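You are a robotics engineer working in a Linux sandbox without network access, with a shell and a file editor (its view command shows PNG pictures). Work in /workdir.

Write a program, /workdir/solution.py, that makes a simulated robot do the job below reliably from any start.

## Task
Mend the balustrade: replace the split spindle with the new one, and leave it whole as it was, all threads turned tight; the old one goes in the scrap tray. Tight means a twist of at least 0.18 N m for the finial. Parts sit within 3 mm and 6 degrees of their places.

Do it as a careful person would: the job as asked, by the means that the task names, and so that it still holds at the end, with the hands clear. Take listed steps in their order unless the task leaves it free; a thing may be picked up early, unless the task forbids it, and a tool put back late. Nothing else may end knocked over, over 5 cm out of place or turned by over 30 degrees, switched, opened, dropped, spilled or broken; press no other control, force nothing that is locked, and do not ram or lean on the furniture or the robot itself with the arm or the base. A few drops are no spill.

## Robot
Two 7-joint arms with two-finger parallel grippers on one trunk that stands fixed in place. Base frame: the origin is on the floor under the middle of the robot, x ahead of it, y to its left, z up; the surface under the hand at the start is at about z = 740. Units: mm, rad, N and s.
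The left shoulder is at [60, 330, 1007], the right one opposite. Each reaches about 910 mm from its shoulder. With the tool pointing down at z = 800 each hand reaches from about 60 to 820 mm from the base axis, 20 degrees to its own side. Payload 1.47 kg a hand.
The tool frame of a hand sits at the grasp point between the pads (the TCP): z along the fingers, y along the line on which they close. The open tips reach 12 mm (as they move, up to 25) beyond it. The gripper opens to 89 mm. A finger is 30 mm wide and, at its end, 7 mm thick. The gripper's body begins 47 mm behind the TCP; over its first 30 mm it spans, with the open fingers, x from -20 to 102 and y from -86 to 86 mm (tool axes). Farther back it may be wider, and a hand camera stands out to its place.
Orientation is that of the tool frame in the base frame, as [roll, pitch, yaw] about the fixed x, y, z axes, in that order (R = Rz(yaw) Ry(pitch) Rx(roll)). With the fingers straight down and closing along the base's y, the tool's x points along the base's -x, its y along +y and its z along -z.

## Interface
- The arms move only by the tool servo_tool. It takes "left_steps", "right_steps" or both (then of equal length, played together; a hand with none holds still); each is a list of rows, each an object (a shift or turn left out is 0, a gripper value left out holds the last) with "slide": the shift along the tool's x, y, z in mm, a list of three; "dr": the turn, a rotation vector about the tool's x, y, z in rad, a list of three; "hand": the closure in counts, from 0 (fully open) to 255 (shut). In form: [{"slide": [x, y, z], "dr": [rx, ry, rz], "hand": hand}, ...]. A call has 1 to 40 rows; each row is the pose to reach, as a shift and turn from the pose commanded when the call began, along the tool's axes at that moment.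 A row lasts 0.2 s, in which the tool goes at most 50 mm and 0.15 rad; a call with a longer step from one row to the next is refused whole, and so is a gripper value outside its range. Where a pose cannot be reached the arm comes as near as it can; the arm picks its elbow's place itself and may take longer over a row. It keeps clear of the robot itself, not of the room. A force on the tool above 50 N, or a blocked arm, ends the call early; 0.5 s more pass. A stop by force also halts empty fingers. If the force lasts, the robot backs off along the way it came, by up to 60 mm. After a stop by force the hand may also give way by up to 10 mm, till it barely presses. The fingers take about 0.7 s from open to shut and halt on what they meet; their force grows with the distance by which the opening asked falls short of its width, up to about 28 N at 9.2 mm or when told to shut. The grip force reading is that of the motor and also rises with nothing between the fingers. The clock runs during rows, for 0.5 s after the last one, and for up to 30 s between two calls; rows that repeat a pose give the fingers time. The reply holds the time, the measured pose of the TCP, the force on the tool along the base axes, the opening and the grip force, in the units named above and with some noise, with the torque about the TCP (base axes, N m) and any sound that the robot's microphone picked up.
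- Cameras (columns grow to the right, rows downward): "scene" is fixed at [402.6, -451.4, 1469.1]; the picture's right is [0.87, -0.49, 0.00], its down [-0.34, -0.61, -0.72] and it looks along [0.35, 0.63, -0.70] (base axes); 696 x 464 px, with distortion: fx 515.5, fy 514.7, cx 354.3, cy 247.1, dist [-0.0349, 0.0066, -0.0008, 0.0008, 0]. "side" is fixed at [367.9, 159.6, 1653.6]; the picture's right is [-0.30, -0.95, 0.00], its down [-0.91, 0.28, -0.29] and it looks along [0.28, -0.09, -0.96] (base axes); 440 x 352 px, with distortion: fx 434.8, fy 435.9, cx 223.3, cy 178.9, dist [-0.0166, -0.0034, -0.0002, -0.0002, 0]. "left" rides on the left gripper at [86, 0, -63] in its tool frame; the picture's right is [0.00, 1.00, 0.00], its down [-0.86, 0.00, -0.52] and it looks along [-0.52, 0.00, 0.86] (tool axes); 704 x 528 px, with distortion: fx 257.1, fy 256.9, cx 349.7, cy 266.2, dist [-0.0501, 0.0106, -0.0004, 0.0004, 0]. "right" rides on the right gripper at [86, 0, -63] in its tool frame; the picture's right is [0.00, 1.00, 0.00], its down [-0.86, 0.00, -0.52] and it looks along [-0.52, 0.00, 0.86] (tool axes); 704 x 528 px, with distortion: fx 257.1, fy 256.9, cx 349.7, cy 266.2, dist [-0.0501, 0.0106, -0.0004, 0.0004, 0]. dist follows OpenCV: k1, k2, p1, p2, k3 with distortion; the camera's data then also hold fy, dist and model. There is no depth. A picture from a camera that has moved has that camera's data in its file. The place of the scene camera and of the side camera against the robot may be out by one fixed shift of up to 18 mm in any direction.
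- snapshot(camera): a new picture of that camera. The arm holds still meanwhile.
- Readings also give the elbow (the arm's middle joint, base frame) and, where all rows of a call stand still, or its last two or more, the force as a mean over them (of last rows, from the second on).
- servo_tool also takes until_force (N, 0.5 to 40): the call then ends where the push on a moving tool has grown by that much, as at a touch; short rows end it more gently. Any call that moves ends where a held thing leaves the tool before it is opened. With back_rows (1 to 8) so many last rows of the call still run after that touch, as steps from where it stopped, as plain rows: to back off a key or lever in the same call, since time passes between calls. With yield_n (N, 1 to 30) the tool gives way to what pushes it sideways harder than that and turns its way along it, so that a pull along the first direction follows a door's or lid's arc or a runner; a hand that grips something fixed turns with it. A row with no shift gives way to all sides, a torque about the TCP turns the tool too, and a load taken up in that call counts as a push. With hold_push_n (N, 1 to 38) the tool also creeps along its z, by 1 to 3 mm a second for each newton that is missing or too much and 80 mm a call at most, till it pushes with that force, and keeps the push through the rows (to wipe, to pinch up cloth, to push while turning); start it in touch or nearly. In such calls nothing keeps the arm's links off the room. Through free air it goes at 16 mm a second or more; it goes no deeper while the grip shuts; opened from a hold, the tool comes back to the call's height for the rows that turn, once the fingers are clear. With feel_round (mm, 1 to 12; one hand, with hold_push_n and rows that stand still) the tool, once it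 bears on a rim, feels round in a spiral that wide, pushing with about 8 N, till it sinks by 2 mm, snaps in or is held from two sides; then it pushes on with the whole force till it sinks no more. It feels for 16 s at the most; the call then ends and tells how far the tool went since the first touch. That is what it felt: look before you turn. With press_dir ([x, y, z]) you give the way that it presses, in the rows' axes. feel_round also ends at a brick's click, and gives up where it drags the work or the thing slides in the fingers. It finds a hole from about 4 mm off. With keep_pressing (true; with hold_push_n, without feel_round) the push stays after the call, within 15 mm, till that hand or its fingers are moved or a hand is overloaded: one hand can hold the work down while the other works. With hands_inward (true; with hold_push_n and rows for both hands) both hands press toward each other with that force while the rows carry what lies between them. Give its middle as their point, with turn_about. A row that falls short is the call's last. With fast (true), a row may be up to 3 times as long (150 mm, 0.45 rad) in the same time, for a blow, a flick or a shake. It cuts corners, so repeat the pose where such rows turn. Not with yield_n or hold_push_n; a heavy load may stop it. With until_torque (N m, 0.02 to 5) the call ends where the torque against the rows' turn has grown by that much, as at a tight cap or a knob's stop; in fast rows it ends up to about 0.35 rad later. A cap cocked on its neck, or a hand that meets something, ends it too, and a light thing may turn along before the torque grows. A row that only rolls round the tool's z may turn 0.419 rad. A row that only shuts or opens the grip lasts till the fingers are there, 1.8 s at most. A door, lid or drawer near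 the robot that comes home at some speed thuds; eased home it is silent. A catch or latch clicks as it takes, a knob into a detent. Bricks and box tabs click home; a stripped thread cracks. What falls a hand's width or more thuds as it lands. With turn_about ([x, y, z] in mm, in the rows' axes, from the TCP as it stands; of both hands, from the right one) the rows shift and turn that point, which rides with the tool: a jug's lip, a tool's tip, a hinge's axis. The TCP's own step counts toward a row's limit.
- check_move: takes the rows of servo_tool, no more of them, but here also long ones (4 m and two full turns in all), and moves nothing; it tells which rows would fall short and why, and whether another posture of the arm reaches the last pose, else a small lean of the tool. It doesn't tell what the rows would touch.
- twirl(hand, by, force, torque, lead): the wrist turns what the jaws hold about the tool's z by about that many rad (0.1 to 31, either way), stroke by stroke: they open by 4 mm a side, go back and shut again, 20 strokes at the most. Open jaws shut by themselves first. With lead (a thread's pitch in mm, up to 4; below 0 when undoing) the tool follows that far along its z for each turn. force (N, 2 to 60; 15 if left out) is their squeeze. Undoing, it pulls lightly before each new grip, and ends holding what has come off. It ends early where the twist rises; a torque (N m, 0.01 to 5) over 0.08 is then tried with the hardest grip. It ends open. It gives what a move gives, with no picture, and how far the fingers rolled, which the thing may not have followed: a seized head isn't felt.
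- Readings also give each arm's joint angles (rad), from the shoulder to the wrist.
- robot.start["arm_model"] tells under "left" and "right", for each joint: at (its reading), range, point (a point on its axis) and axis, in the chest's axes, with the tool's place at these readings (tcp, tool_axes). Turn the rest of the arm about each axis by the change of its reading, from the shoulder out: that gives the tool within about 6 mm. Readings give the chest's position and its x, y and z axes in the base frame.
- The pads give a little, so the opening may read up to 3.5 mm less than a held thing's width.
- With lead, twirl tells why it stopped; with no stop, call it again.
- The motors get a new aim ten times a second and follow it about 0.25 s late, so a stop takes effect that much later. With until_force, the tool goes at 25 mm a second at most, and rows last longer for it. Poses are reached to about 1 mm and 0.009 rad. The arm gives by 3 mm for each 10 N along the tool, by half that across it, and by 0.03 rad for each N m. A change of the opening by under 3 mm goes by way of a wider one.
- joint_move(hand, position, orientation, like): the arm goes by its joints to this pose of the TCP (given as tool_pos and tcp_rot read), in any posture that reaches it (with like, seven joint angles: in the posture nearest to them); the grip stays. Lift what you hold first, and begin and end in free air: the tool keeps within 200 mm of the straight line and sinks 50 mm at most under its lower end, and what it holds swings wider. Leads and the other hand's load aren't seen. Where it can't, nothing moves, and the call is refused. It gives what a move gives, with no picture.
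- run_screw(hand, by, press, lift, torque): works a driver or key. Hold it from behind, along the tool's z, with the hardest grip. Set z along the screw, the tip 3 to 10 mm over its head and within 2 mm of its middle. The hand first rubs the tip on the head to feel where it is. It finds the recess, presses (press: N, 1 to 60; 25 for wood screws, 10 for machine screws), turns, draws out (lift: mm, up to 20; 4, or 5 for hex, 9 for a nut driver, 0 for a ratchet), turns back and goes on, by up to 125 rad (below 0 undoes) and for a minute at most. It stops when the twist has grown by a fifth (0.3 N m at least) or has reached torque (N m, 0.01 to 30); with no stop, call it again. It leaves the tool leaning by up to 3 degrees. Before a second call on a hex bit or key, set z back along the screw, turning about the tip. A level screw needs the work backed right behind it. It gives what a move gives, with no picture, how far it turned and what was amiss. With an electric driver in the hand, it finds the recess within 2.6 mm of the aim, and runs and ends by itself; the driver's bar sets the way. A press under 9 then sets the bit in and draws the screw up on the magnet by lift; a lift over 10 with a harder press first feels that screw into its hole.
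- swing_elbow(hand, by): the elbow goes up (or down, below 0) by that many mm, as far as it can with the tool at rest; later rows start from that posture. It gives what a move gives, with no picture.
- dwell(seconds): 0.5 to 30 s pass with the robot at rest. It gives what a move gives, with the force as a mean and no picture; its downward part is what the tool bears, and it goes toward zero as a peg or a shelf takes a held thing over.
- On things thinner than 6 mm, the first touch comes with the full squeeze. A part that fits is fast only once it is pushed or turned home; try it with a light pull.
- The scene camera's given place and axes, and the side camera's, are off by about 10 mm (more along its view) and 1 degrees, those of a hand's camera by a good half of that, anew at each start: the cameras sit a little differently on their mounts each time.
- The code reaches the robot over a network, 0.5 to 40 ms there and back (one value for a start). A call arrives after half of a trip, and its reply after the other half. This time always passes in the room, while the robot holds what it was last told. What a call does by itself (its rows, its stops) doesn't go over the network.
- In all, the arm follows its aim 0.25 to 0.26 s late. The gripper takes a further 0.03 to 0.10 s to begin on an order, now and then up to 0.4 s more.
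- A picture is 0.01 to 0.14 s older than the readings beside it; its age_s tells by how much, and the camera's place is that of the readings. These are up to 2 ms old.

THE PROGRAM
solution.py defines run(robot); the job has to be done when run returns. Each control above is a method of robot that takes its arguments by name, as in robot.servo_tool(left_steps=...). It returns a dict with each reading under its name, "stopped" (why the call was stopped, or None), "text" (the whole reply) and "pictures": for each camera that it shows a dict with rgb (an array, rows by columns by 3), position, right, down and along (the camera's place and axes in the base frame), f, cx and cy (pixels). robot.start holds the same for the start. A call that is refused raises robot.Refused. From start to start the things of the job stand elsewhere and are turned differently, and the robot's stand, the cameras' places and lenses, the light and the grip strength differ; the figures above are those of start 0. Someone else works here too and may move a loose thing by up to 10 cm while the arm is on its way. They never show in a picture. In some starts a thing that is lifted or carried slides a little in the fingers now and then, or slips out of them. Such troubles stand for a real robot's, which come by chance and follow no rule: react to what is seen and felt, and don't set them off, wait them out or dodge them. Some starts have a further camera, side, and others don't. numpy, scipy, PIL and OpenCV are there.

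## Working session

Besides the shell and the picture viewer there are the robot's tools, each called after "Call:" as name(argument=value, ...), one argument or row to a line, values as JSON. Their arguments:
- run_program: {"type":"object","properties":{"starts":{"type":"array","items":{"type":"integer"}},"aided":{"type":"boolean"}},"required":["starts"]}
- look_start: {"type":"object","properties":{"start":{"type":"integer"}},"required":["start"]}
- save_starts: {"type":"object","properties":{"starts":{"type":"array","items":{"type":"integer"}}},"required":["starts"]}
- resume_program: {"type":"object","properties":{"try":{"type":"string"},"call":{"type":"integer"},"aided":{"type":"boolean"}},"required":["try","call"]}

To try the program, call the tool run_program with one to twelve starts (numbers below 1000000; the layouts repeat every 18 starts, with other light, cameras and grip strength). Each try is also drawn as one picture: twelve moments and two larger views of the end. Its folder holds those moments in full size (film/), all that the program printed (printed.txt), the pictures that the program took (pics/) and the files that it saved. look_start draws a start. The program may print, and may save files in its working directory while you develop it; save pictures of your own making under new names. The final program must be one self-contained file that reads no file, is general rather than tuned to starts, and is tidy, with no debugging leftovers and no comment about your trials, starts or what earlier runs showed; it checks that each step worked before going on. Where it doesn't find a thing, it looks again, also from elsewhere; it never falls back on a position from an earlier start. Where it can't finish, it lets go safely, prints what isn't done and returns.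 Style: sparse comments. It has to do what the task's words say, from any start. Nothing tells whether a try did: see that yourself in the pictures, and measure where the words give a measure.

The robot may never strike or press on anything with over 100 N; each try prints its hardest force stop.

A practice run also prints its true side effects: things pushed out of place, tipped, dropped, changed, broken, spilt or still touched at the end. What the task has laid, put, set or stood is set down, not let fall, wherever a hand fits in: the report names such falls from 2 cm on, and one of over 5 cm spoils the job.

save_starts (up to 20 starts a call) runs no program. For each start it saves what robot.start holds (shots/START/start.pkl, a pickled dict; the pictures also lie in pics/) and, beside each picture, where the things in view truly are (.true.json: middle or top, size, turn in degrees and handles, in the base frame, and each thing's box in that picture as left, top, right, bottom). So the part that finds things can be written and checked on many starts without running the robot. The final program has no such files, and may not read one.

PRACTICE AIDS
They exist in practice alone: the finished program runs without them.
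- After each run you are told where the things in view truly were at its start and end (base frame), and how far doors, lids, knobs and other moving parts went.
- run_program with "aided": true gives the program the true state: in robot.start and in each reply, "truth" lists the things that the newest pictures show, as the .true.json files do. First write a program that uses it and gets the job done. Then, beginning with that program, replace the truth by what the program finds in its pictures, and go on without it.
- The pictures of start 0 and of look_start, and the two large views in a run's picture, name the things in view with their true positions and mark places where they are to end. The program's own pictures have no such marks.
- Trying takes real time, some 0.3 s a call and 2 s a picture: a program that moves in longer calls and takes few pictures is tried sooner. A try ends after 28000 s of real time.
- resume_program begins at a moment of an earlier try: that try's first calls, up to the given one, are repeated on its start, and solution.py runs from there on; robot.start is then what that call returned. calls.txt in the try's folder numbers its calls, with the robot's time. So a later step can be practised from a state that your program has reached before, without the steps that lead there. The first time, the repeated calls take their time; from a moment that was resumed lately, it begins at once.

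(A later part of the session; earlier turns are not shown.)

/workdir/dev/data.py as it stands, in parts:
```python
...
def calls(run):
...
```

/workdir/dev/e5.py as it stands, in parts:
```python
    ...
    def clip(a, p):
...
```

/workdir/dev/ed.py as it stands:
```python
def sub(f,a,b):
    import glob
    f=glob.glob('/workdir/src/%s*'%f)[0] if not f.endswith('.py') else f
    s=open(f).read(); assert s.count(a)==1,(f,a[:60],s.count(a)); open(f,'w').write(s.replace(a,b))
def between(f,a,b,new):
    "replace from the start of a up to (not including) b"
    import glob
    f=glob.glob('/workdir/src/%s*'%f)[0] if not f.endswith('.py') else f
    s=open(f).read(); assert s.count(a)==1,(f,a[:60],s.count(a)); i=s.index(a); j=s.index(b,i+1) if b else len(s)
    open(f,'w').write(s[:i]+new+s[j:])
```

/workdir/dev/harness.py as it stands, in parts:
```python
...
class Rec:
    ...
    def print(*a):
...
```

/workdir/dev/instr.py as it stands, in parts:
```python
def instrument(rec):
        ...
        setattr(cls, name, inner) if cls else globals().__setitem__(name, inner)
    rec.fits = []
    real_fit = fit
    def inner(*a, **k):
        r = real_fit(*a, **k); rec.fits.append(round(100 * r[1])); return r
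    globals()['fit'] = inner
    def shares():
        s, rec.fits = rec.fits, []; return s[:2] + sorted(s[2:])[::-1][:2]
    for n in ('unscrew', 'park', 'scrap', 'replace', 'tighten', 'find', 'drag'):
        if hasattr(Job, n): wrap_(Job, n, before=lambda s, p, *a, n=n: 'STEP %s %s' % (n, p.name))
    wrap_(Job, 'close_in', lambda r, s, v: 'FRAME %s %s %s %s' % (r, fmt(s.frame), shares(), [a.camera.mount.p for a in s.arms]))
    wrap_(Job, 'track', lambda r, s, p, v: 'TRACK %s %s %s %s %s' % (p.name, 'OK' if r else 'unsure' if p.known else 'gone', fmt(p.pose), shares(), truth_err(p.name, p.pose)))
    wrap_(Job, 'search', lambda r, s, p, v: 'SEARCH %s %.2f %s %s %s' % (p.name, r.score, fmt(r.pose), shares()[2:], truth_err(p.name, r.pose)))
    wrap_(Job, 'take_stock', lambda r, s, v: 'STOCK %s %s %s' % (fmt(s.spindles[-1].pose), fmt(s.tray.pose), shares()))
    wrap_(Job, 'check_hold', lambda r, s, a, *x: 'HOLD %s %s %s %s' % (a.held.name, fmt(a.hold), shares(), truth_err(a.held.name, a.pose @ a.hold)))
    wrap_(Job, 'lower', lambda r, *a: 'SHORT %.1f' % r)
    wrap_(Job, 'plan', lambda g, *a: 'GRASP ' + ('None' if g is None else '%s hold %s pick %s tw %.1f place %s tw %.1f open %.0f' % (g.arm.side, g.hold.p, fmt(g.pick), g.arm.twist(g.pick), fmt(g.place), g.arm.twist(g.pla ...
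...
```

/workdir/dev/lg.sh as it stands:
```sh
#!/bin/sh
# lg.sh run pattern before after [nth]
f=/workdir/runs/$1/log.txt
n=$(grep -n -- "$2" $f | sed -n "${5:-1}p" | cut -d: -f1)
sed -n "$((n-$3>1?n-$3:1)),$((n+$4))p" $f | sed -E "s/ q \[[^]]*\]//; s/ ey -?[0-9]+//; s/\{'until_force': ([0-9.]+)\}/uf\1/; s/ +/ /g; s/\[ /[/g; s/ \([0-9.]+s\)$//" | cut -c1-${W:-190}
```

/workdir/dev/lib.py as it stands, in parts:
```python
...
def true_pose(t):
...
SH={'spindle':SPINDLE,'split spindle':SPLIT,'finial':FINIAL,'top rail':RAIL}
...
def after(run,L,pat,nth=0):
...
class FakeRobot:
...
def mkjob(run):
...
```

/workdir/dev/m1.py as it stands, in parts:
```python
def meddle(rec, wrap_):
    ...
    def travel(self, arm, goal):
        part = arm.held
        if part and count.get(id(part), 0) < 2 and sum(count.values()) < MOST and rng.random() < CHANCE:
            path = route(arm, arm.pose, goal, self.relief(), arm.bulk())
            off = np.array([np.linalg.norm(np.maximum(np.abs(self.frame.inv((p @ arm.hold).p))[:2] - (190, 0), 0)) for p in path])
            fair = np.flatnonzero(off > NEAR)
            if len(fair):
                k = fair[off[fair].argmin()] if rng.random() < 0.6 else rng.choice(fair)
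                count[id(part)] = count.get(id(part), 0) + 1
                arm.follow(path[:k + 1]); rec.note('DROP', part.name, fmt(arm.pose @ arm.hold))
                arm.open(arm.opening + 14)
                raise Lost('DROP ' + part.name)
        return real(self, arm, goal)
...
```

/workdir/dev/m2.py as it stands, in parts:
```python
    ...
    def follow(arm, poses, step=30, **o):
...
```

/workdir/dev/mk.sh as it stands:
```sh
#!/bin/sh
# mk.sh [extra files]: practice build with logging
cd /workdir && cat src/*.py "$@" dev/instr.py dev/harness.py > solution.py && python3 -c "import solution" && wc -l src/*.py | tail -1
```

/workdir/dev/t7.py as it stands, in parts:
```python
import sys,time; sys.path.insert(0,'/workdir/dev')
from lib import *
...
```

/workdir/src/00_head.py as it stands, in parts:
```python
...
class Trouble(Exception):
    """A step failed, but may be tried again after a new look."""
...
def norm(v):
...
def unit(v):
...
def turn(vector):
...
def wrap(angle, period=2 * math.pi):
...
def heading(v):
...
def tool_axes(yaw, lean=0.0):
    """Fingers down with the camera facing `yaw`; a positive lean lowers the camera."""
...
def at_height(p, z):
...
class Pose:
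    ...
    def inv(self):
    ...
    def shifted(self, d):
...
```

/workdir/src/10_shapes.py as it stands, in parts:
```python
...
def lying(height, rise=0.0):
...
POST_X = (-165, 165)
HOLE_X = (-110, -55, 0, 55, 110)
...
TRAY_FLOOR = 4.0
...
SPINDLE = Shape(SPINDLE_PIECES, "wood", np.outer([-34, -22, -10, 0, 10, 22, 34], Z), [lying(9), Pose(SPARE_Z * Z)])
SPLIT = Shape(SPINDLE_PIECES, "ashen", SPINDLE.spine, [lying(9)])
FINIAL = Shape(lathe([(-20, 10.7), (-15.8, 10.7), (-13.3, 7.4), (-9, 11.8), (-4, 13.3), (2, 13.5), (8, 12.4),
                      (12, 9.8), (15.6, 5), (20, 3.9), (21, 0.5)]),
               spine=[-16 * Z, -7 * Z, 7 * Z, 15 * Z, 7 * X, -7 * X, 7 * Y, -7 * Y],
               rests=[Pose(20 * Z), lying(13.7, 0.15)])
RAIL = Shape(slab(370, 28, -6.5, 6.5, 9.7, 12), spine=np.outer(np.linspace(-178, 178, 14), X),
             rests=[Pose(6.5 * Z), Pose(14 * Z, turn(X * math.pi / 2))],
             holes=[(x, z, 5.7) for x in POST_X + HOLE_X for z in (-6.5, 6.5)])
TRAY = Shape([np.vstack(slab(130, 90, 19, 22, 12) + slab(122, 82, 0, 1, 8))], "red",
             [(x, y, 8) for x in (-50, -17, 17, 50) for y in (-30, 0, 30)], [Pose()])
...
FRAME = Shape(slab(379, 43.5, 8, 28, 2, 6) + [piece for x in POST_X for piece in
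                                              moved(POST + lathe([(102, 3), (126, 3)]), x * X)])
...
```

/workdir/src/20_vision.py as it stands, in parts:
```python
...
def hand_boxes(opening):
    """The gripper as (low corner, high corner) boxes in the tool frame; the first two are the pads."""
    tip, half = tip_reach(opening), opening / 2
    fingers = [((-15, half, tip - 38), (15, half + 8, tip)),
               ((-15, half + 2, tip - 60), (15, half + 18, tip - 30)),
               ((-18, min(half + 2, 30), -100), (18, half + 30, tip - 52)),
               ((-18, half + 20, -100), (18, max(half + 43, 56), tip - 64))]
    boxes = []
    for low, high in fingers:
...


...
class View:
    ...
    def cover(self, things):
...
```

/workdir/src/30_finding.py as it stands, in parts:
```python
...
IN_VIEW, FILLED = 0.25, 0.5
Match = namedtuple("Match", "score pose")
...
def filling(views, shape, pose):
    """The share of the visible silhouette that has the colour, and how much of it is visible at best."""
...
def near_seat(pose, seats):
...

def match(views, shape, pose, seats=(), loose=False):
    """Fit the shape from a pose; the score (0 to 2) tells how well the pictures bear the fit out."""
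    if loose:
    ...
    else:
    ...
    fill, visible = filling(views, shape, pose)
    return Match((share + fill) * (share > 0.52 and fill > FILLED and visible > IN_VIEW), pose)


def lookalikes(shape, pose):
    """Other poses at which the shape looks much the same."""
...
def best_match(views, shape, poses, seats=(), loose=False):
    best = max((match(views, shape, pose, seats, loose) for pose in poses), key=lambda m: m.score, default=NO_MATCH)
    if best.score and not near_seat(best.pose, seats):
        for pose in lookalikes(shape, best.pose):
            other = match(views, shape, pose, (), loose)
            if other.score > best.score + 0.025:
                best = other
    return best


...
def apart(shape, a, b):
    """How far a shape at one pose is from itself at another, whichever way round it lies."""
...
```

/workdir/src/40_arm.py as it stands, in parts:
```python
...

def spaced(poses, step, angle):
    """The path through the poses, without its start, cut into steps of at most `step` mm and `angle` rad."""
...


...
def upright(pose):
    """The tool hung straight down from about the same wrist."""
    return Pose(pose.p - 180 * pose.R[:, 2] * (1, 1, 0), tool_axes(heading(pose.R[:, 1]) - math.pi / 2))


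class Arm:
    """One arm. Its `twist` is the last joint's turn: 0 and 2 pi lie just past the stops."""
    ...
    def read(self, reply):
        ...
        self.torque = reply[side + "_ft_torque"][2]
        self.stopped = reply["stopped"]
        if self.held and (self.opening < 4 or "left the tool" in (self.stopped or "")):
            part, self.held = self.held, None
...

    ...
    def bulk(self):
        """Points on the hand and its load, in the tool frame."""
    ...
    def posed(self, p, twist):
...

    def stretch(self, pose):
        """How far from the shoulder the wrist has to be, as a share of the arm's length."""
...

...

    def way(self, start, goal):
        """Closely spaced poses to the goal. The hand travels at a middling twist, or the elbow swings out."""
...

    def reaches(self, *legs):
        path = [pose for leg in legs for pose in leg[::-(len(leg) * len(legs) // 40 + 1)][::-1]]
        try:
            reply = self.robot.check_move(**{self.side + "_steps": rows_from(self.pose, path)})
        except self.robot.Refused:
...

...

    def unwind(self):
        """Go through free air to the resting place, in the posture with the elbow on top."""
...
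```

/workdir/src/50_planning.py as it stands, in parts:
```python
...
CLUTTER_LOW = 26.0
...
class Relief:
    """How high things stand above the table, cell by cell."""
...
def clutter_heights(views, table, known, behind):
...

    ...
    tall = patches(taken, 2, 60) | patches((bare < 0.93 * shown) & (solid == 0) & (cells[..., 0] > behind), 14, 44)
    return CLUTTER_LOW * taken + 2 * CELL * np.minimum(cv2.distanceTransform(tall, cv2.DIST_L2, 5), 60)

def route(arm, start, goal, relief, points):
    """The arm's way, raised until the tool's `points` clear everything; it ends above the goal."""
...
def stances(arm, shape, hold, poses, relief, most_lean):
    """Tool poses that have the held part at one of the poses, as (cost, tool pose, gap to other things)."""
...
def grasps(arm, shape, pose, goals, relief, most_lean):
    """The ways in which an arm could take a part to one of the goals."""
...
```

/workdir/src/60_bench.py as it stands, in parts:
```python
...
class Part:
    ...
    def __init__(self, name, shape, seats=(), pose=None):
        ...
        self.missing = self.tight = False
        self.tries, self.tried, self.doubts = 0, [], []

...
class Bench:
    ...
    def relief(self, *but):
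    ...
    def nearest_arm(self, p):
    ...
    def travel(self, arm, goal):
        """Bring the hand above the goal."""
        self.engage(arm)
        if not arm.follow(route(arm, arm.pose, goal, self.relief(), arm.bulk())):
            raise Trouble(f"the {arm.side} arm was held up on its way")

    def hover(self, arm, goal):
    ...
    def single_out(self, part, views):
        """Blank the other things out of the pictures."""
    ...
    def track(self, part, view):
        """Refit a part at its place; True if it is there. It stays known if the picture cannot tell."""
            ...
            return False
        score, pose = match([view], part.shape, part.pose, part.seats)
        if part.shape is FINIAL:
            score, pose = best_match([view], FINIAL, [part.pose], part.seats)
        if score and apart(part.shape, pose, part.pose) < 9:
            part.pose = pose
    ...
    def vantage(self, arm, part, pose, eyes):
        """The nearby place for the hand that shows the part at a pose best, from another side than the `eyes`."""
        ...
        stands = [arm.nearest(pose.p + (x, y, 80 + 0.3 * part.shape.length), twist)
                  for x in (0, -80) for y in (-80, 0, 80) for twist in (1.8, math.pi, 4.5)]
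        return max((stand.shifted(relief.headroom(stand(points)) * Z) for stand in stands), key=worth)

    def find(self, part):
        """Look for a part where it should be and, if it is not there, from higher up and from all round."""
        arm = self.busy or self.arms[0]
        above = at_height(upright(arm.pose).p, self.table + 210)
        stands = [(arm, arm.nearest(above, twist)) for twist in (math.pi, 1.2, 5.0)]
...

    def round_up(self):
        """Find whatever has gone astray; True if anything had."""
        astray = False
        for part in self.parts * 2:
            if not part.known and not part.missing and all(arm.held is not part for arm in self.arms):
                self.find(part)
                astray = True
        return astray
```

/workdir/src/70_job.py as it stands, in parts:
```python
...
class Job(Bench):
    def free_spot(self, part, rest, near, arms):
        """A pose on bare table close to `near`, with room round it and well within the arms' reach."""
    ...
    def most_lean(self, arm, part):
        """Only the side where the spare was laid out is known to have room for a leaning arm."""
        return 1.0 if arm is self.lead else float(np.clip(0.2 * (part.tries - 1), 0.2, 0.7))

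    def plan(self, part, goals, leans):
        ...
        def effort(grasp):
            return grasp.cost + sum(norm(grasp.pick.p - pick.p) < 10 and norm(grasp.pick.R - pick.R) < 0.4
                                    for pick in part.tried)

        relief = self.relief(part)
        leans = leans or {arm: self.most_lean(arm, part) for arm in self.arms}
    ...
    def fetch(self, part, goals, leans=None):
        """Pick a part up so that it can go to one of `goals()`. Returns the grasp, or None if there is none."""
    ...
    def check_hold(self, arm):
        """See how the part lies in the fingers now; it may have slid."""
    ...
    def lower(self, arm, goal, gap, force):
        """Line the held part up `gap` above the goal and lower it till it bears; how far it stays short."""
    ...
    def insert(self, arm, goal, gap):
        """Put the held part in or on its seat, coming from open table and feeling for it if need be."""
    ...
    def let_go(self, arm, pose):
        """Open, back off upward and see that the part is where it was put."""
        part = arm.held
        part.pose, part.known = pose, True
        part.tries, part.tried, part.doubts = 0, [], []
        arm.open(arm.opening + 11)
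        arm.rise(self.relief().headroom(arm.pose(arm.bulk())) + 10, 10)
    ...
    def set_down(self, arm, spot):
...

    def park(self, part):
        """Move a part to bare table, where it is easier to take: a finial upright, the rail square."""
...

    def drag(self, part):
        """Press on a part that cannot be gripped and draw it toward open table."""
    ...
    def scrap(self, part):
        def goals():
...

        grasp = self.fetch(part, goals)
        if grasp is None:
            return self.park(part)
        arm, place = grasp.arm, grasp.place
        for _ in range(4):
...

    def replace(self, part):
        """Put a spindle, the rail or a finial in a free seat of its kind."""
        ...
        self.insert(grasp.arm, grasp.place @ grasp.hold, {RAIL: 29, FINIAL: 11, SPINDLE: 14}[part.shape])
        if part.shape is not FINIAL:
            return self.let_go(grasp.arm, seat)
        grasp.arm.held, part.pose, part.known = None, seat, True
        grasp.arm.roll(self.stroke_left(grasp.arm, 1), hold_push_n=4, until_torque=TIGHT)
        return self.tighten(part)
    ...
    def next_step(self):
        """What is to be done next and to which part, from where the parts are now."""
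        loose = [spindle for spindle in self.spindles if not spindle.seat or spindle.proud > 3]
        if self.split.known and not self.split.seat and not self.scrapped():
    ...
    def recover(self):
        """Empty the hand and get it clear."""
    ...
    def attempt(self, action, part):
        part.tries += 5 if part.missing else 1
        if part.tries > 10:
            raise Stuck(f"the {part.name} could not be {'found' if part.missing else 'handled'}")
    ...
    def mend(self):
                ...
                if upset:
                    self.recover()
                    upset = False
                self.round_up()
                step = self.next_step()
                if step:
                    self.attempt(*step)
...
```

```bash
cd /workdir; cat > /tmp/e.py <<'EOF'
import sys; sys.path.insert(0,'/workdir/dev')
from ed import *
# hand model
sub('20', "(18, max(half + 43, 56), tip - 64))]", "(18, 66 + 0.47 * half, tip - 64))]")
# clutter
sub('50', """    return CLUTTER_LOW * taken""", """    tall[cells[..., 0] < behind - 350] = 0  # The floor shows there, past the table's edge.
    return CLUTTER_LOW * taken""")
# rail ends
sub('30', '''def match(views, shape, pose, seats=(), loose=False):''', '''def end_votes(views, pose):
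    """The rail's holes repeat, so its ends must tell: sights of an end where the pose has one, less those against."""
    votes = 0
    for view, end in itertools.product(views, (-X, X)):
        value, seen = view.read(view.maps["wood"], pose(np.outer([150, 176, 196, 210], end) + 3 * Z))
        wood, bare = seen & (value > 0.5), seen & (value <= 0.5)
        votes += int(wood[:2].any() and bare[2:].any()) - int(bare[:2].all() or wood[2:].all())
    return votes


def match(views, shape, pose, seats=(), loose=False):''')
sub('30', """    return Match((share + fill) * (share > 0.52 and fill > FILLED and visible > IN_VIEW), pose)
""", """    if share < 0.52 or fill < FILLED or visible < IN_VIEW:
        return Match(0.0, pose)
    return Match(share + fill + (0.3 * (np.sign(end_votes(views, pose)) - 1) if shape is RAIL else 0), pose)
""")
sub('30', """    if best.score and not near_seat(best.pose, seats):
        for pose in lookalikes(shape, best.pose):
            other = match(views, shape, pose, (), loose)
            if other.score > best.score + 0.025:
""", """    if best.score and (shape is RAIL or not near_seat(best.pose, seats)):
        for pose in lookalikes(shape, best.pose):
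            other = match(views, shape, pose, (), loose)
            if other.score > best.score + (0.2 if shape is RAIL else 0.025):
""")
sub('60', """        score, pose = match([view], part.shape, part.pose, part.seats)
        if part.shape is FINIAL:
            score, pose = best_match([view], FINIAL, [part.pose], part.seats)
""", """        score, pose = best_match([view], part.shape, [part.pose], part.seats)
""")
sub('60', """                  for x in (0, -80) for y in (-80, 0, 80) for twist in (1.8, math.pi, 4.5)]
""", """                  for x in (0, -80, -230)[:3 if part.seat else 2] for y in (-80, 0, 80)
                  for twist in (1.2, 1.9, math.pi, 4.4, 5.1)]
""")
EOF
python3 /tmp/e.py; cat > /tmp/t.py <<'EOF'
import sys,time; sys.path.insert(0,'/workdir/dev')
from lib import *
# rail end votes on all pictures that have the rail flat and loose/seated in truth
import collections
tally=collections.Counter()
for run in ('019_start75','019_start46','017_start14','019_start49','018_start33'):
    job,L,mk,vs=mkjob(run); n=0
    for l in L[10:70]:
        t=[t for t in l['truth'] or [] if t['name']=='top rail']
        if not t or t[0].get('tilt',0)%180>2: continue
        P=true_pose(t[0]); v=mk(l)
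        things=[(FRAME,job.frame)]+[(SH[u['name']],true_pose(u)) for u in l['truth'] if u['name'] in SH and u['name']!='top rail']
        v.cover(things)
        if filling([v],RAIL,P)[1]<IN_VIEW: continue
        s=[int(np.sign(end_votes([v],P@Pose(x*X)))) for x in (0,-55,55,-110,110)]
        tally[(P.p[2]>800,s[0],max(s[1:]))]+=1
        if s[0]<max(s[1:]): print(run,l['i'],s,P.p)
print(sorted(tally.items()))
EOF
python3 /tmp/t.py
```

```text
019_start46 179 [0, 0, 0, -1, 1] [543.  128.  746.5]
019_start46 180 [0, 0, 0, -1, 1] [543.  128.  746.5]
019_start46 225 [-1, -1, 0, -1, -1] [543.  128.  746.5]
017_start14 175 [0, 0, 1, -1, 1] [280.   81.  768.5]
018_start33 186 [0, 0, 0, -1, 1] [544.   87.  746.5]
018_start33 187 [0, 0, 0, -1, 1] [544.   87.  746.5]
018_start33 251 [-1, -1, -1, 0, 1] [544.   87.  746.5]
018_start33 378 [0, -1, 1, -1, 0] [609.   90.  848.5]
[((np.False_, -1, 0), 1), ((np.False_, -1, 1), 1), ((np.False_, 0, 0), 16), ((np.False_, 0, 1), 5), ((np.False_, 1, -1), 60), ((np.False_, 1, 0), 14), ((np.False_, 1, 1), 11), ((np.True_, 0, 0), 17), ((np.True_, 0, 1), 1), ((np.True_, 1, 0), 9)]
```

```bash
cd /workdir; cat > /tmp/e.py <<'EOF'
import sys; sys.path.insert(0,'/workdir/dev')
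from ed import *
sub('30', """        value, seen = view.read(view.maps["wood"], pose(np.outer([150, 176, 196, 210], end) + 3 * Z))
        wood, bare = seen & (value > 0.5), seen & (value <= 0.5)
        votes += int(wood[:2].any() and bare[2:].any()) - int(bare[:2].all() or wood[2:].all())
""", """        readings = [view.read(view.maps[colour], pose(np.outer([150, 176, 197, 212], end)))
                    for colour in ("wood", "table")]
        wood, bare = (seen & (value > 0.5) for value, seen in readings)
        votes += int(wood[1] and bare[2:].any()) - int(bare[:2].all() or wood[2:].all())
""")
EOF
python3 /tmp/e.py; sed -i 's/if s\[0\]<max(s\[1:\])/if max(s[1:])==1 or s[0]<0/' /tmp/t.py; python3 /tmp/t.py
```

```text
[((np.False_, 0, 0), 26), ((np.False_, 1, -1), 53), ((np.False_, 1, 0), 29), ((np.True_, 0, 0), 27)]
```

```bash
cd /workdir; cat > /tmp/e.py <<'EOF'
import sys; sys.path.insert(0,'/workdir/dev')
from ed import *
sub('30', """    return Match(share + fill + (0.3 * (np.sign(end_votes(views, pose)) - 1) if shape is RAIL else 0), pose)
""", """    votes = (end_votes(views, pose) or int(near_seat(pose, seats))) if shape is RAIL else 1
    return Match(share + fill + 0.3 * (np.sign(votes) - 1), pose)
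""")
# elbow
sub('40', """        self.stopped = reply["stopped"]
""", """        self.joints = reply[side + "_joint angles"]
        self.stopped = reply["stopped"]
""")
between('40', "    def stretch(self, pose):", "    def way(self", '''    def span(self, pose):
        """The way from the shoulder to the forearm's end."""
        wrist = pose.R.T @ (pose.p - self.shoulder) - 247 * Z
        return pose.R @ (wrist - 76 * unit(wrist * (1, 1, 0)))

    def stretch(self, pose):
        return norm(self.span(pose)) / (UPPER_ARM + FOREARM)

    def elbow(self, pose):
        """How far ahead of the shoulder and how far out to its side the elbow is, if it is kept on top."""
        span = self.span(pose)
        cosine = (UPPER_ARM ** 2 + span @ span - FOREARM ** 2) / (2 * UPPER_ARM * norm(span))
        forward = UPPER_ARM * math.cos(math.asin(unit(span)[2]) + math.acos(np.clip(cosine, -1, 1)))
        return forward * unit(span[:2]) * (1, self.sign)

    def at_ease(self, pose):
        return abs(self.twist(pose) - math.pi) < 2.8 and self.stretch(pose) < 0.98 and self.elbow(pose)[1] < 65

    def nearest(self, p, twist):
        """The same as `posed`, but kept between the shoulders and within easy reach."""
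        p = np.clip(p, (350, -abs(self.shoulder[1]), 0), (900, abs(self.shoulder[1]), 2000))
        for share in np.arange(0, 0.8, 0.02):
            pose = self.posed(p + share * (self.shoulder - p) * (1, 1, 0), twist)
            if self.stretch(pose) < 0.95:
                break
        return pose

''')
sub('40', """def spaced(poses, step, angle):""", """UPPER_ARM, FOREARM = 298.0, 351.0


def spaced(poses, step, angle):""")
between('40', "    def unwind(self):", None, '''    def repose(self, pose, like):
        self.read(self.robot.joint_move(hand=self.side, position=pose.p.tolist(), like=like,
                                        orientation=Rotation.from_matrix(pose.R).as_euler("xyz").tolist()))

    def square_up(self):
        """Undo the upper arm's roll, which would swing the elbow outward as the hand comes near."""
        swivel, lift, roll, bend, _, tilt, twist = self.joints
        if roll * self.sign < -0.15:
            self.repose(self.pose, [swivel + roll, lift, 0, bend, 0, tilt, twist])

    def unwind(self):
        """Go through free air to the resting place, in the posture with the elbow on top."""
        self.repose(self.rest, [0.2, -0.3, 0, 2.1, 0, 1.3, 0])


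''')
sub('60', """        if not arm.follow(route(arm, arm.pose, goal, self.relief(), arm.bulk())):
            raise Trouble(f"the {arm.side} arm was held up on its way")
""", """        path = route(arm, arm.pose, goal, self.relief(), arm.bulk())
        near = [arm.elbow(pose)[0] < 0 for pose in path]
        stops = [0] + [k for k in range(1, len(path)) if near[k] and not near[k - 1]] + [len(path)]
        for first, last in zip(stops, stops[1:]):
            if first:
                arm.square_up()
            if not arm.follow(path[first:last]):
                raise Trouble(f"the {arm.side} arm was held up on its way")
""")
EOF
python3 /tmp/e.py; cat > /tmp/t.py <<'EOF'
import sys; sys.path.insert(0,'/workdir/dev')
from lib import *
for run in ('019_start75','019_start43'):
  st,C=calls(run)
  for side in ('left','right'):
    arm=Arm(FakeRobot(st),side); E=[]
    for i,(n,kw,r) in enumerate(C):
        if not isinstance(r,str) and side+'_elbow' in r and side+'_steps' in kw:
            arm.read(r); e=(np.array(r[side+'_elbow'])-arm.shoulder)[:2]*(1,arm.sign)
            E.append(np.r_[arm.joints[1],arm.joints[2]*arm.sign,arm.elbow(arm.pose),e, arm.joints[0]+arm.joints[2], heading(arm.span(arm.pose))])
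    E=np.array(E); k=np.abs(E[:,1])<0.08
    print(run,side,'model err',np.abs(E[k,2:4]-E[k,4:6]).max(0)); print(E[np.argsort(-E[3:,5])[[0,10]]+3])
EOF
python3 /tmp/t.py
```

```text
019_start75 left model err [ 4.73 10.36]
[[ -0.47  -0.27 -79.43  16.53 -69.97  58.38   0.27  -0.21]
 [  0.51   0.01 189.45   7.79 190.13  11.38  -0.04   0.04]]
019_start75 right model err [12.27 16.66]
[[ -0.48   0.33 -78.57  16.11 -62.83  66.52   0.28   0.2 ]
 [ -0.45  -0.06 -78.48  16.28 -80.03   5.72   0.19   0.2 ]]
019_start43 left model err [3.33 9.81]
[[ -0.46  -0.17 -78.78  16.7  -73.37  42.08   0.25  -0.21]
 [ -0.45   0.09 -76.63  15.97 -77.97   0.68   0.18  -0.21]]
019_start43 right model err [4.91 8.08]
[[ -0.48   0.36 -77.88  16.26 -62.43  72.32   0.3    0.21]
 [ -0.45  -0.05 -78.4   16.4  -83.23   8.32   0.19   0.21]]
```

```bash
cd /workdir; sed -i 's/if roll \* self.sign < -0.15:/if roll < -0.15:/' src/40_arm.py; W=230 sh dev/lg.sh 019_start55 "could not be laid" 30 0 | grep -vE "HOLD|TRACK|snapshot|settle" | head -12
```

```text
SEARCH split spindle 1.90 [542.3 61.4 761.4] ax[-74 67 3] yaw 138 [95, 79] ERR [0.3 0.4 0.4] true yaw 52.0 tilt 92
STEP scrap split spindle
#246 check_move r reaches<plan<fetch<scrap every row is in reach
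GRASP right hold [-6. 0. 20.5] pick [540.6 62.9 782.6] ax[28 -25 -93] yaw -42 tw 4.7 place [821.5 -160.4 784.8] ax[45 -31 -84] yaw -35 tw 4.1 open 59
#247 415s r open<fetch<scrap<attempt [482.5 -41. 858.3] f [0.8 0.2 -0.1] tz 0.03 w 59.0 hardest press of base, trunk or arm so far: 76 N|stops so far: 1
#248 418s r follow<follow<travel<fetch [540.6 63.4 809.8] f [-0.4 0.5 -0.2] tz -0.02 w 59.0 hardest press of base, trunk or arm so far: 76 N|stops so far: 1
#250 419s r follow<follow<fetch<scrap uf5 [540.5 62.3 785.9] f [-0.5 0. -0.3] tz -0.01 w 59.0 hardest press of base, trunk or arm so far: 76 N|stops so far: 1
#253 422s r shut<grip<fetch<scrap [540.3 62.3 784.1] f [-0.3 -0.7 0.4] tz 0.02 w 17.1 hardest press of base, trunk or arm so far: 76 N|stops so far: 1
#254 423s r follow<follow<rise<fetch uf12 [540. 62.8 797.7] f [0. 1. -0.1] tz 0.0 w 17.1 hardest press of base, trunk or arm so far: 76 N|stops so far: 1
#255 429s r follow<follow<travel<scrap [735.3 -100.7 885.5] f [-0.5 -1.6 -0.1] tz 0.0 w 17.1 right hand out of reach, approached as far as the arm can: row 25 (row 25: the arm is stretched; short by 11.0
#257 431s r follow<follow<travel<scrap [736.9 -107.4 883.9] f [0.4 0. 0. ] tz 0.01 w 17.1 right hand out of reach, approached as far as the arm can: row 7 (row 7: the arm is stretched; short by 3.0 mm
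#259 433s r follow<follow<travel<scrap [739.3 -108.4 883.5] f [-0.1 0.9 -0.1] tz 0.0 w 17.1 right hand out of reach, approached as far as the arm can: row 6 (row 6: the arm is stretched; short by 3.0 mm
```

```bash
cd /workdir; cat > /tmp/e.py <<'EOF'
import sys; sys.path.insert(0,'/workdir/dev')
from ed import *
sub('40', "pose.p - 180 * pose.R[:, 2]", "pose.p - 220 * pose.R[:, 2]")
sub('40', """    def reaches(self, *legs):
""", """    def reaches(self, *legs):
        if any(self.stretch(pose) > 0.995 for leg in legs for pose in leg):
            return False
""")
sub('60', "self.tries, self.tried, self.doubts = 0, [], []", "self.tries = self.balks = 0\n        self.tried, self.doubts = [], []")
sub('70', """        part.pose, part.known = pose, True
        part.tries, part.tried, part.doubts = 0, [], []
""", """        part.pose, part.known, part.tried, part.doubts = pose, True, [], []
""")
sub('70', "return 1.0 if arm is self.lead else float(np.clip(0.2 * (part.tries - 1), 0.2, 0.7))", "return 1.02 if arm is self.lead else float(np.clip(0.1 * (part.balks + 1), 0.2, 0.7))")
sub('70', """                return grasp
        return None
""", """                return grasp
        part.balks += 1
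        return None
""")
sub('70', """        part.tries += 5 if part.missing else 1
        if part.tries > 10:""", """        part.tries += 6 if part.missing else 1
        if part.tries > 16:""")
between('60', "    def round_up(self):", None, '''    def round_up(self):
        """Find whatever has gone astray; True if anything had."""
        astray = False
        for part in self.parts * 2:
            if not part.known and not part.missing and all(arm.held is not part for arm in self.arms):
                self.find(part)
                astray = True
        return astray

    def check_row(self):
        """See that each spindle still stands in its hole; from above, it cannot be told from the base."""
        view = None
        for spindle in sorted(self.spindles, key=lambda spindle: norm(spindle.pose.p - self.frame.p)):
            if spindle.seat and not (view and self.track(spindle, view)):
                self.find(spindle)
                view = self.busy.view


''')
sub('60', """        arm = self.busy or self.arms[0]
        above""", """        arm = self.busy = self.busy or self.arms[0]
        above""")
sub('70', """                    self.recover()
                    upset = False
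""", """                    self.recover()
                    self.round_up()
                    self.check_row()
                    upset = False
""")
sub('70', """        if part.shape is not FINIAL:
            return self.let_go(grasp.arm, seat)
""", """        if part.shape is not FINIAL:
            self.let_go(grasp.arm, seat)
            return self.check_row()
""")
between('70', "        grasp = self.fetch(part, goals)\n        if grasp is None:\n            return self.park(part)\n        arm, place", "    def replace(self", '''        for other in self.loose(part):
            if (np.abs(self.tray.pose.inv(other.pose(other.shape.corners))[:, :2]) < (62, 42)).all(1).any():
                return self.park(other)
        grasp = self.fetch(part, goals)
        if grasp is None:
            return self.park(part)
        arm, place = grasp.arm, grasp.place
        for _ in range(4):
            before = self.tray.pose
            self.travel(arm, place)
            self.track(self.tray, self.check_hold(arm))
            if not self.round_up() and apart(TRAY, self.tray.pose, before) < 6:
                goal = place @ grasp.hold
                if self.lower(arm, goal.shifted(-8 * Z), 14, 2.5) > 14:
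                    break
                lie = Pose(at_height(goal.p, self.table), turn(Z * heading(goal.R[:, 2]))) @ lying(TRAY_FLOOR + 9)
                self.let_go(arm, lie)
                return self.find(self.tray)
            relief = self.relief()
            options = stances(arm, SPLIT, grasp.hold, goals(), relief, self.most_lean(arm, part))
            place = next((tool for _, tool, _ in options
                          if arm.reaches(route(arm, arm.pose, tool, relief, arm.bulk()) + [tool])), None)
            if place is None:
                break
        raise Trouble("the split spindle could not be laid in the tray")

''')
between('70', "    def park(self, part):", "    def drag(self", '''    def loose(self, *but):
        return [part for part in self.parts if part.known and not part.seat and part not in (self.tray, *but)]

    def shift(self, part):
        """Move a part to bare table, where it is easy to take: a finial upright, the rail square. True if it can."""
        if part is self.rail:
            near, arms, yaw = part.pose.p, [self.nearest_arm(self.frame.p)], heading(part.pose.R[:, 0])
            rests = [Pose(R=turn(Z * (yaw + wrap(heading(self.frame.R[:, 0]) - yaw, math.pi)))) @ RAIL.rests[0]]
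        else:
            near, arms = self.frame((0, 200, 0)) * (1, 0, 1), self.arms
            facing = Pose(R=turn(Z * heading(self.lead.shoulder - near)))
            rests = [facing @ rest for rest in part.shape.rests[:2 if part.shape is FINIAL else 1]]
        for rest in rests:
            grasp = self.fetch(part, lambda: [self.free_spot(part, rest, near, arms).shifted(Z)])
            if grasp:
                self.set_down(grasp.arm, (grasp.place @ grasp.hold).shifted(-Z))
                return True
        return False

    def park(self, part):
        """Shift a part or, failing that, what hems it in; as a last resort drag it."""
        def crowds(other):
            return Relief(self.table, [(other.shape, other.pose)]).lift(part.pose(part.shape.corners) - 30 * Z, 40) > 30

        neighbours = [other for other in self.loose(part) if crowds(other) and other is not self.split]
        if not any(self.shift(one) for one in [part] + neighbours):
            self.drag(part)

''')
EOF
python3 /tmp/e.py; grep -n "def crowds" -A3 src/70_job.py
```

```text
158:        def crowds(other):
159-            return Relief(self.table, [(other.shape, other.pose)]).lift(part.pose(part.shape.corners) - 30 * Z, 40) > 30
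160-
161-        neighbours = [other for other in self.loose(part) if crowds(other) and other is not self.split]
```

```bash
cd /workdir; cat > /tmp/e.py <<'EOF'
import sys; sys.path.insert(0,'/workdir/dev')
from ed import *
between('70', "        def crowds(other):", "        if not any(self.shift", '''        spine = part.pose(part.shape.spine)[:, None]
        neighbours = [other for other in self.loose(part, self.split)
                      if np.linalg.norm(other.pose(other.shape.spine) - spine, axis=2).min() < 55]
''')
sub('70', "if not spindle.seat or spindle.proud > 3]", "if not spindle.seat or spindle.proud > 5]")
sub('10', "holes=[(x, z, 5.7) for x in POST_X + HOLE_X for z in (-6.5, 6.5)])", "holes=[(x, z, 5.7 if x in HOLE_X else 4.0) for x in POST_X + HOLE_X for z in (-6.5, 6.5)])")
EOF
python3 /tmp/e.py; cat > /tmp/t.py <<'EOF'
import sys,time; sys.path.insert(0,'/workdir/dev')
from lib import *
job,L,mk,vs=mkjob('019_start75')
f=job.finials[0]; job.finials[1].pose=Pose((521,50,760)); job.table=740.4
for p in ((428,-22),(490,227),(286,202),(415,362),(540,-80)):
  o=[]
  for yaw in range(-180,180,30):
    f.pose=Pose((*p,754.1),turn(Z*math.radians(yaw))@lying(0,0.15).R)
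    r=job.relief(f); goal=job.free_spot(f,FINIAL.rests[0],job.frame((0,200,0))*(1,0,1),job.arms).shifted(Z)
    o.append(len(grasps(job.arms[0],FINIAL,f.pose,[goal],r,1.02))//6)
  print(p,o)
job,L,mk,vs=mkjob('019_start43')
job.spindles[-1].pose=job.split.pose; job.split.known=False
dz=[]
for rail in (0,1):
  job.rail.known=bool(rail)
  for f in job.finials: f.known=False
  for l in (after('019_start43',L,'STEP find rail',-1)[:30] if rail else after('019_start43',L,'STEP find new spindle')[:3]):
    v=mk(l)
    for s in job.spindles:
        job.single_out(s,[v]); m=match([v],SPINDLE,s.pose,s.seats); fl,vis=filling([v],SPINDLE,s.pose)
        if vis>IN_VIEW: dz.append((round(vis,2),round(m.score,1),round(m.pose.p[2]-805,1)))
print(np.array(dz).T)
arm=job.arms[1]; arm.view=mk(L[30]); arm.camera=arm.view.camera; arm.pose=Pose((610,90,930),tool_axes(math.pi/2)); arm.opening=39
for s in job.spindles:
    t=time.time(); st=job.vantage(arm,s,s.pose,[(arm.pose@arm.camera.mount).p]); v=copy.copy(arm.view); v.tool=st
    print(s.pose.p[1],st.p,round(arm.twist(st),1),[round(float(filling(job.single_out(q,[v]),SPINDLE,q.pose)[1]),2) for q in job.spindles],round(time.time()-t,1))
EOF
python3 /tmp/t.py
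```

```text
(428, -22) [4, 3, 4, 4, 4, 3, 2, 0, 1, 4, 4, 4]
(490, 227) [4, 4, 3, 4, 2, 0, 0, 0, 0, 0, 0, 3]
(286, 202) [2, 0, 0, 0, 0, 0, 4, 0, 0, 0, 0, 0]
(415, 362) [0, 4, 3, 4, 3, 0, 0, 0, 0, 0, 0, 0]
(540, -80) [4, 3, 4, 4, 0, 0, 0, 0, 0, 2, 4, 4]
[[ 0.69  0.66  0.7   0.71  0.69  0.66  0.71  0.69  0.66  0.71  0.7   0.7   0.71  0.7   0.7   0.3 ]
 [ 1.7   1.6   1.7   1.8   1.6   1.7   1.8   1.6   1.7   1.7   1.7   1.7   1.8   1.7   1.7   1.9 ]
 [ 0.1   0.6   0.2  -0.3   0.2  -0.2  -0.3   0.2  -0.2  -0.1  -0.1   0.2   0.1   0.1   0.3  -0.4 ]]
-20.0 [380.   60.  912.6] 1.9 [0.49, 0.45, 0.44, 0.28, 0.46] 0.4
90.0 [380.   10.  912.6] 1.2 [0.0, 0.48, 0.48, 0.04, 0.0] 0.4
145.0 [380.   65.  912.6] 1.2 [0.49, 0.0, 0.48, 0.47, 0.42] 0.5
200.0 [380.  120.  912.6] 1.9 [0.0, 0.44, 0.45, 0.44, 0.57] 0.4
35.0 [380.  115.  912.6] 1.9 [0.02, 0.45, 0.45, 0.44, 0.55] 0.5
```

```bash
cd /workdir; sed -i "s/'tighten', 'find', 'drag')/'tighten', 'find', 'drag', 'shift')/" dev/instr.py; sh dev/mk.sh dev/m2.py
cat > dev/ev.sh <<'EOF'
#!/bin/sh
# ev.sh run from-pattern count [tags]
grep -E "${4:-STEP|DROP|PRINT|SEARCH|TRACK|GRASP|HOLD|SHORT}" /workdir/runs/$1/log.txt | grep -v "PRINT.*DROP" | sed -n "/$2/,\$p" | sed -E 's/ +/ /g; s/\[ /[/g; s/ \([0-9.]+s\)//' | cut -c1-${W:-160} | head -$3
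EOF
cat > dev/drops.sh <<'EOF'
#!/bin/sh
for d in /workdir/runs/$1_start*; do echo "${d##*start}: $(grep -E "^DROP|PRINT.*left the" $d/log.txt | sed -E 's/ ax.*//; s/\.[0-9]?//g; s/ +/ /g; s/DROP //; s/PRINT Trying again: the/NAT/; s/ left the fingers//; s/ spindle//' | tr '\n' ';') ey $(grep -v '^#[1-3] ' $d/log.txt | grep -oE ' ey [0-9]+' | cut -c5- | sort -n | tail -1) $(grep -c leant $d/log.txt)"; done
EOF
```

```text
 1610 total
```

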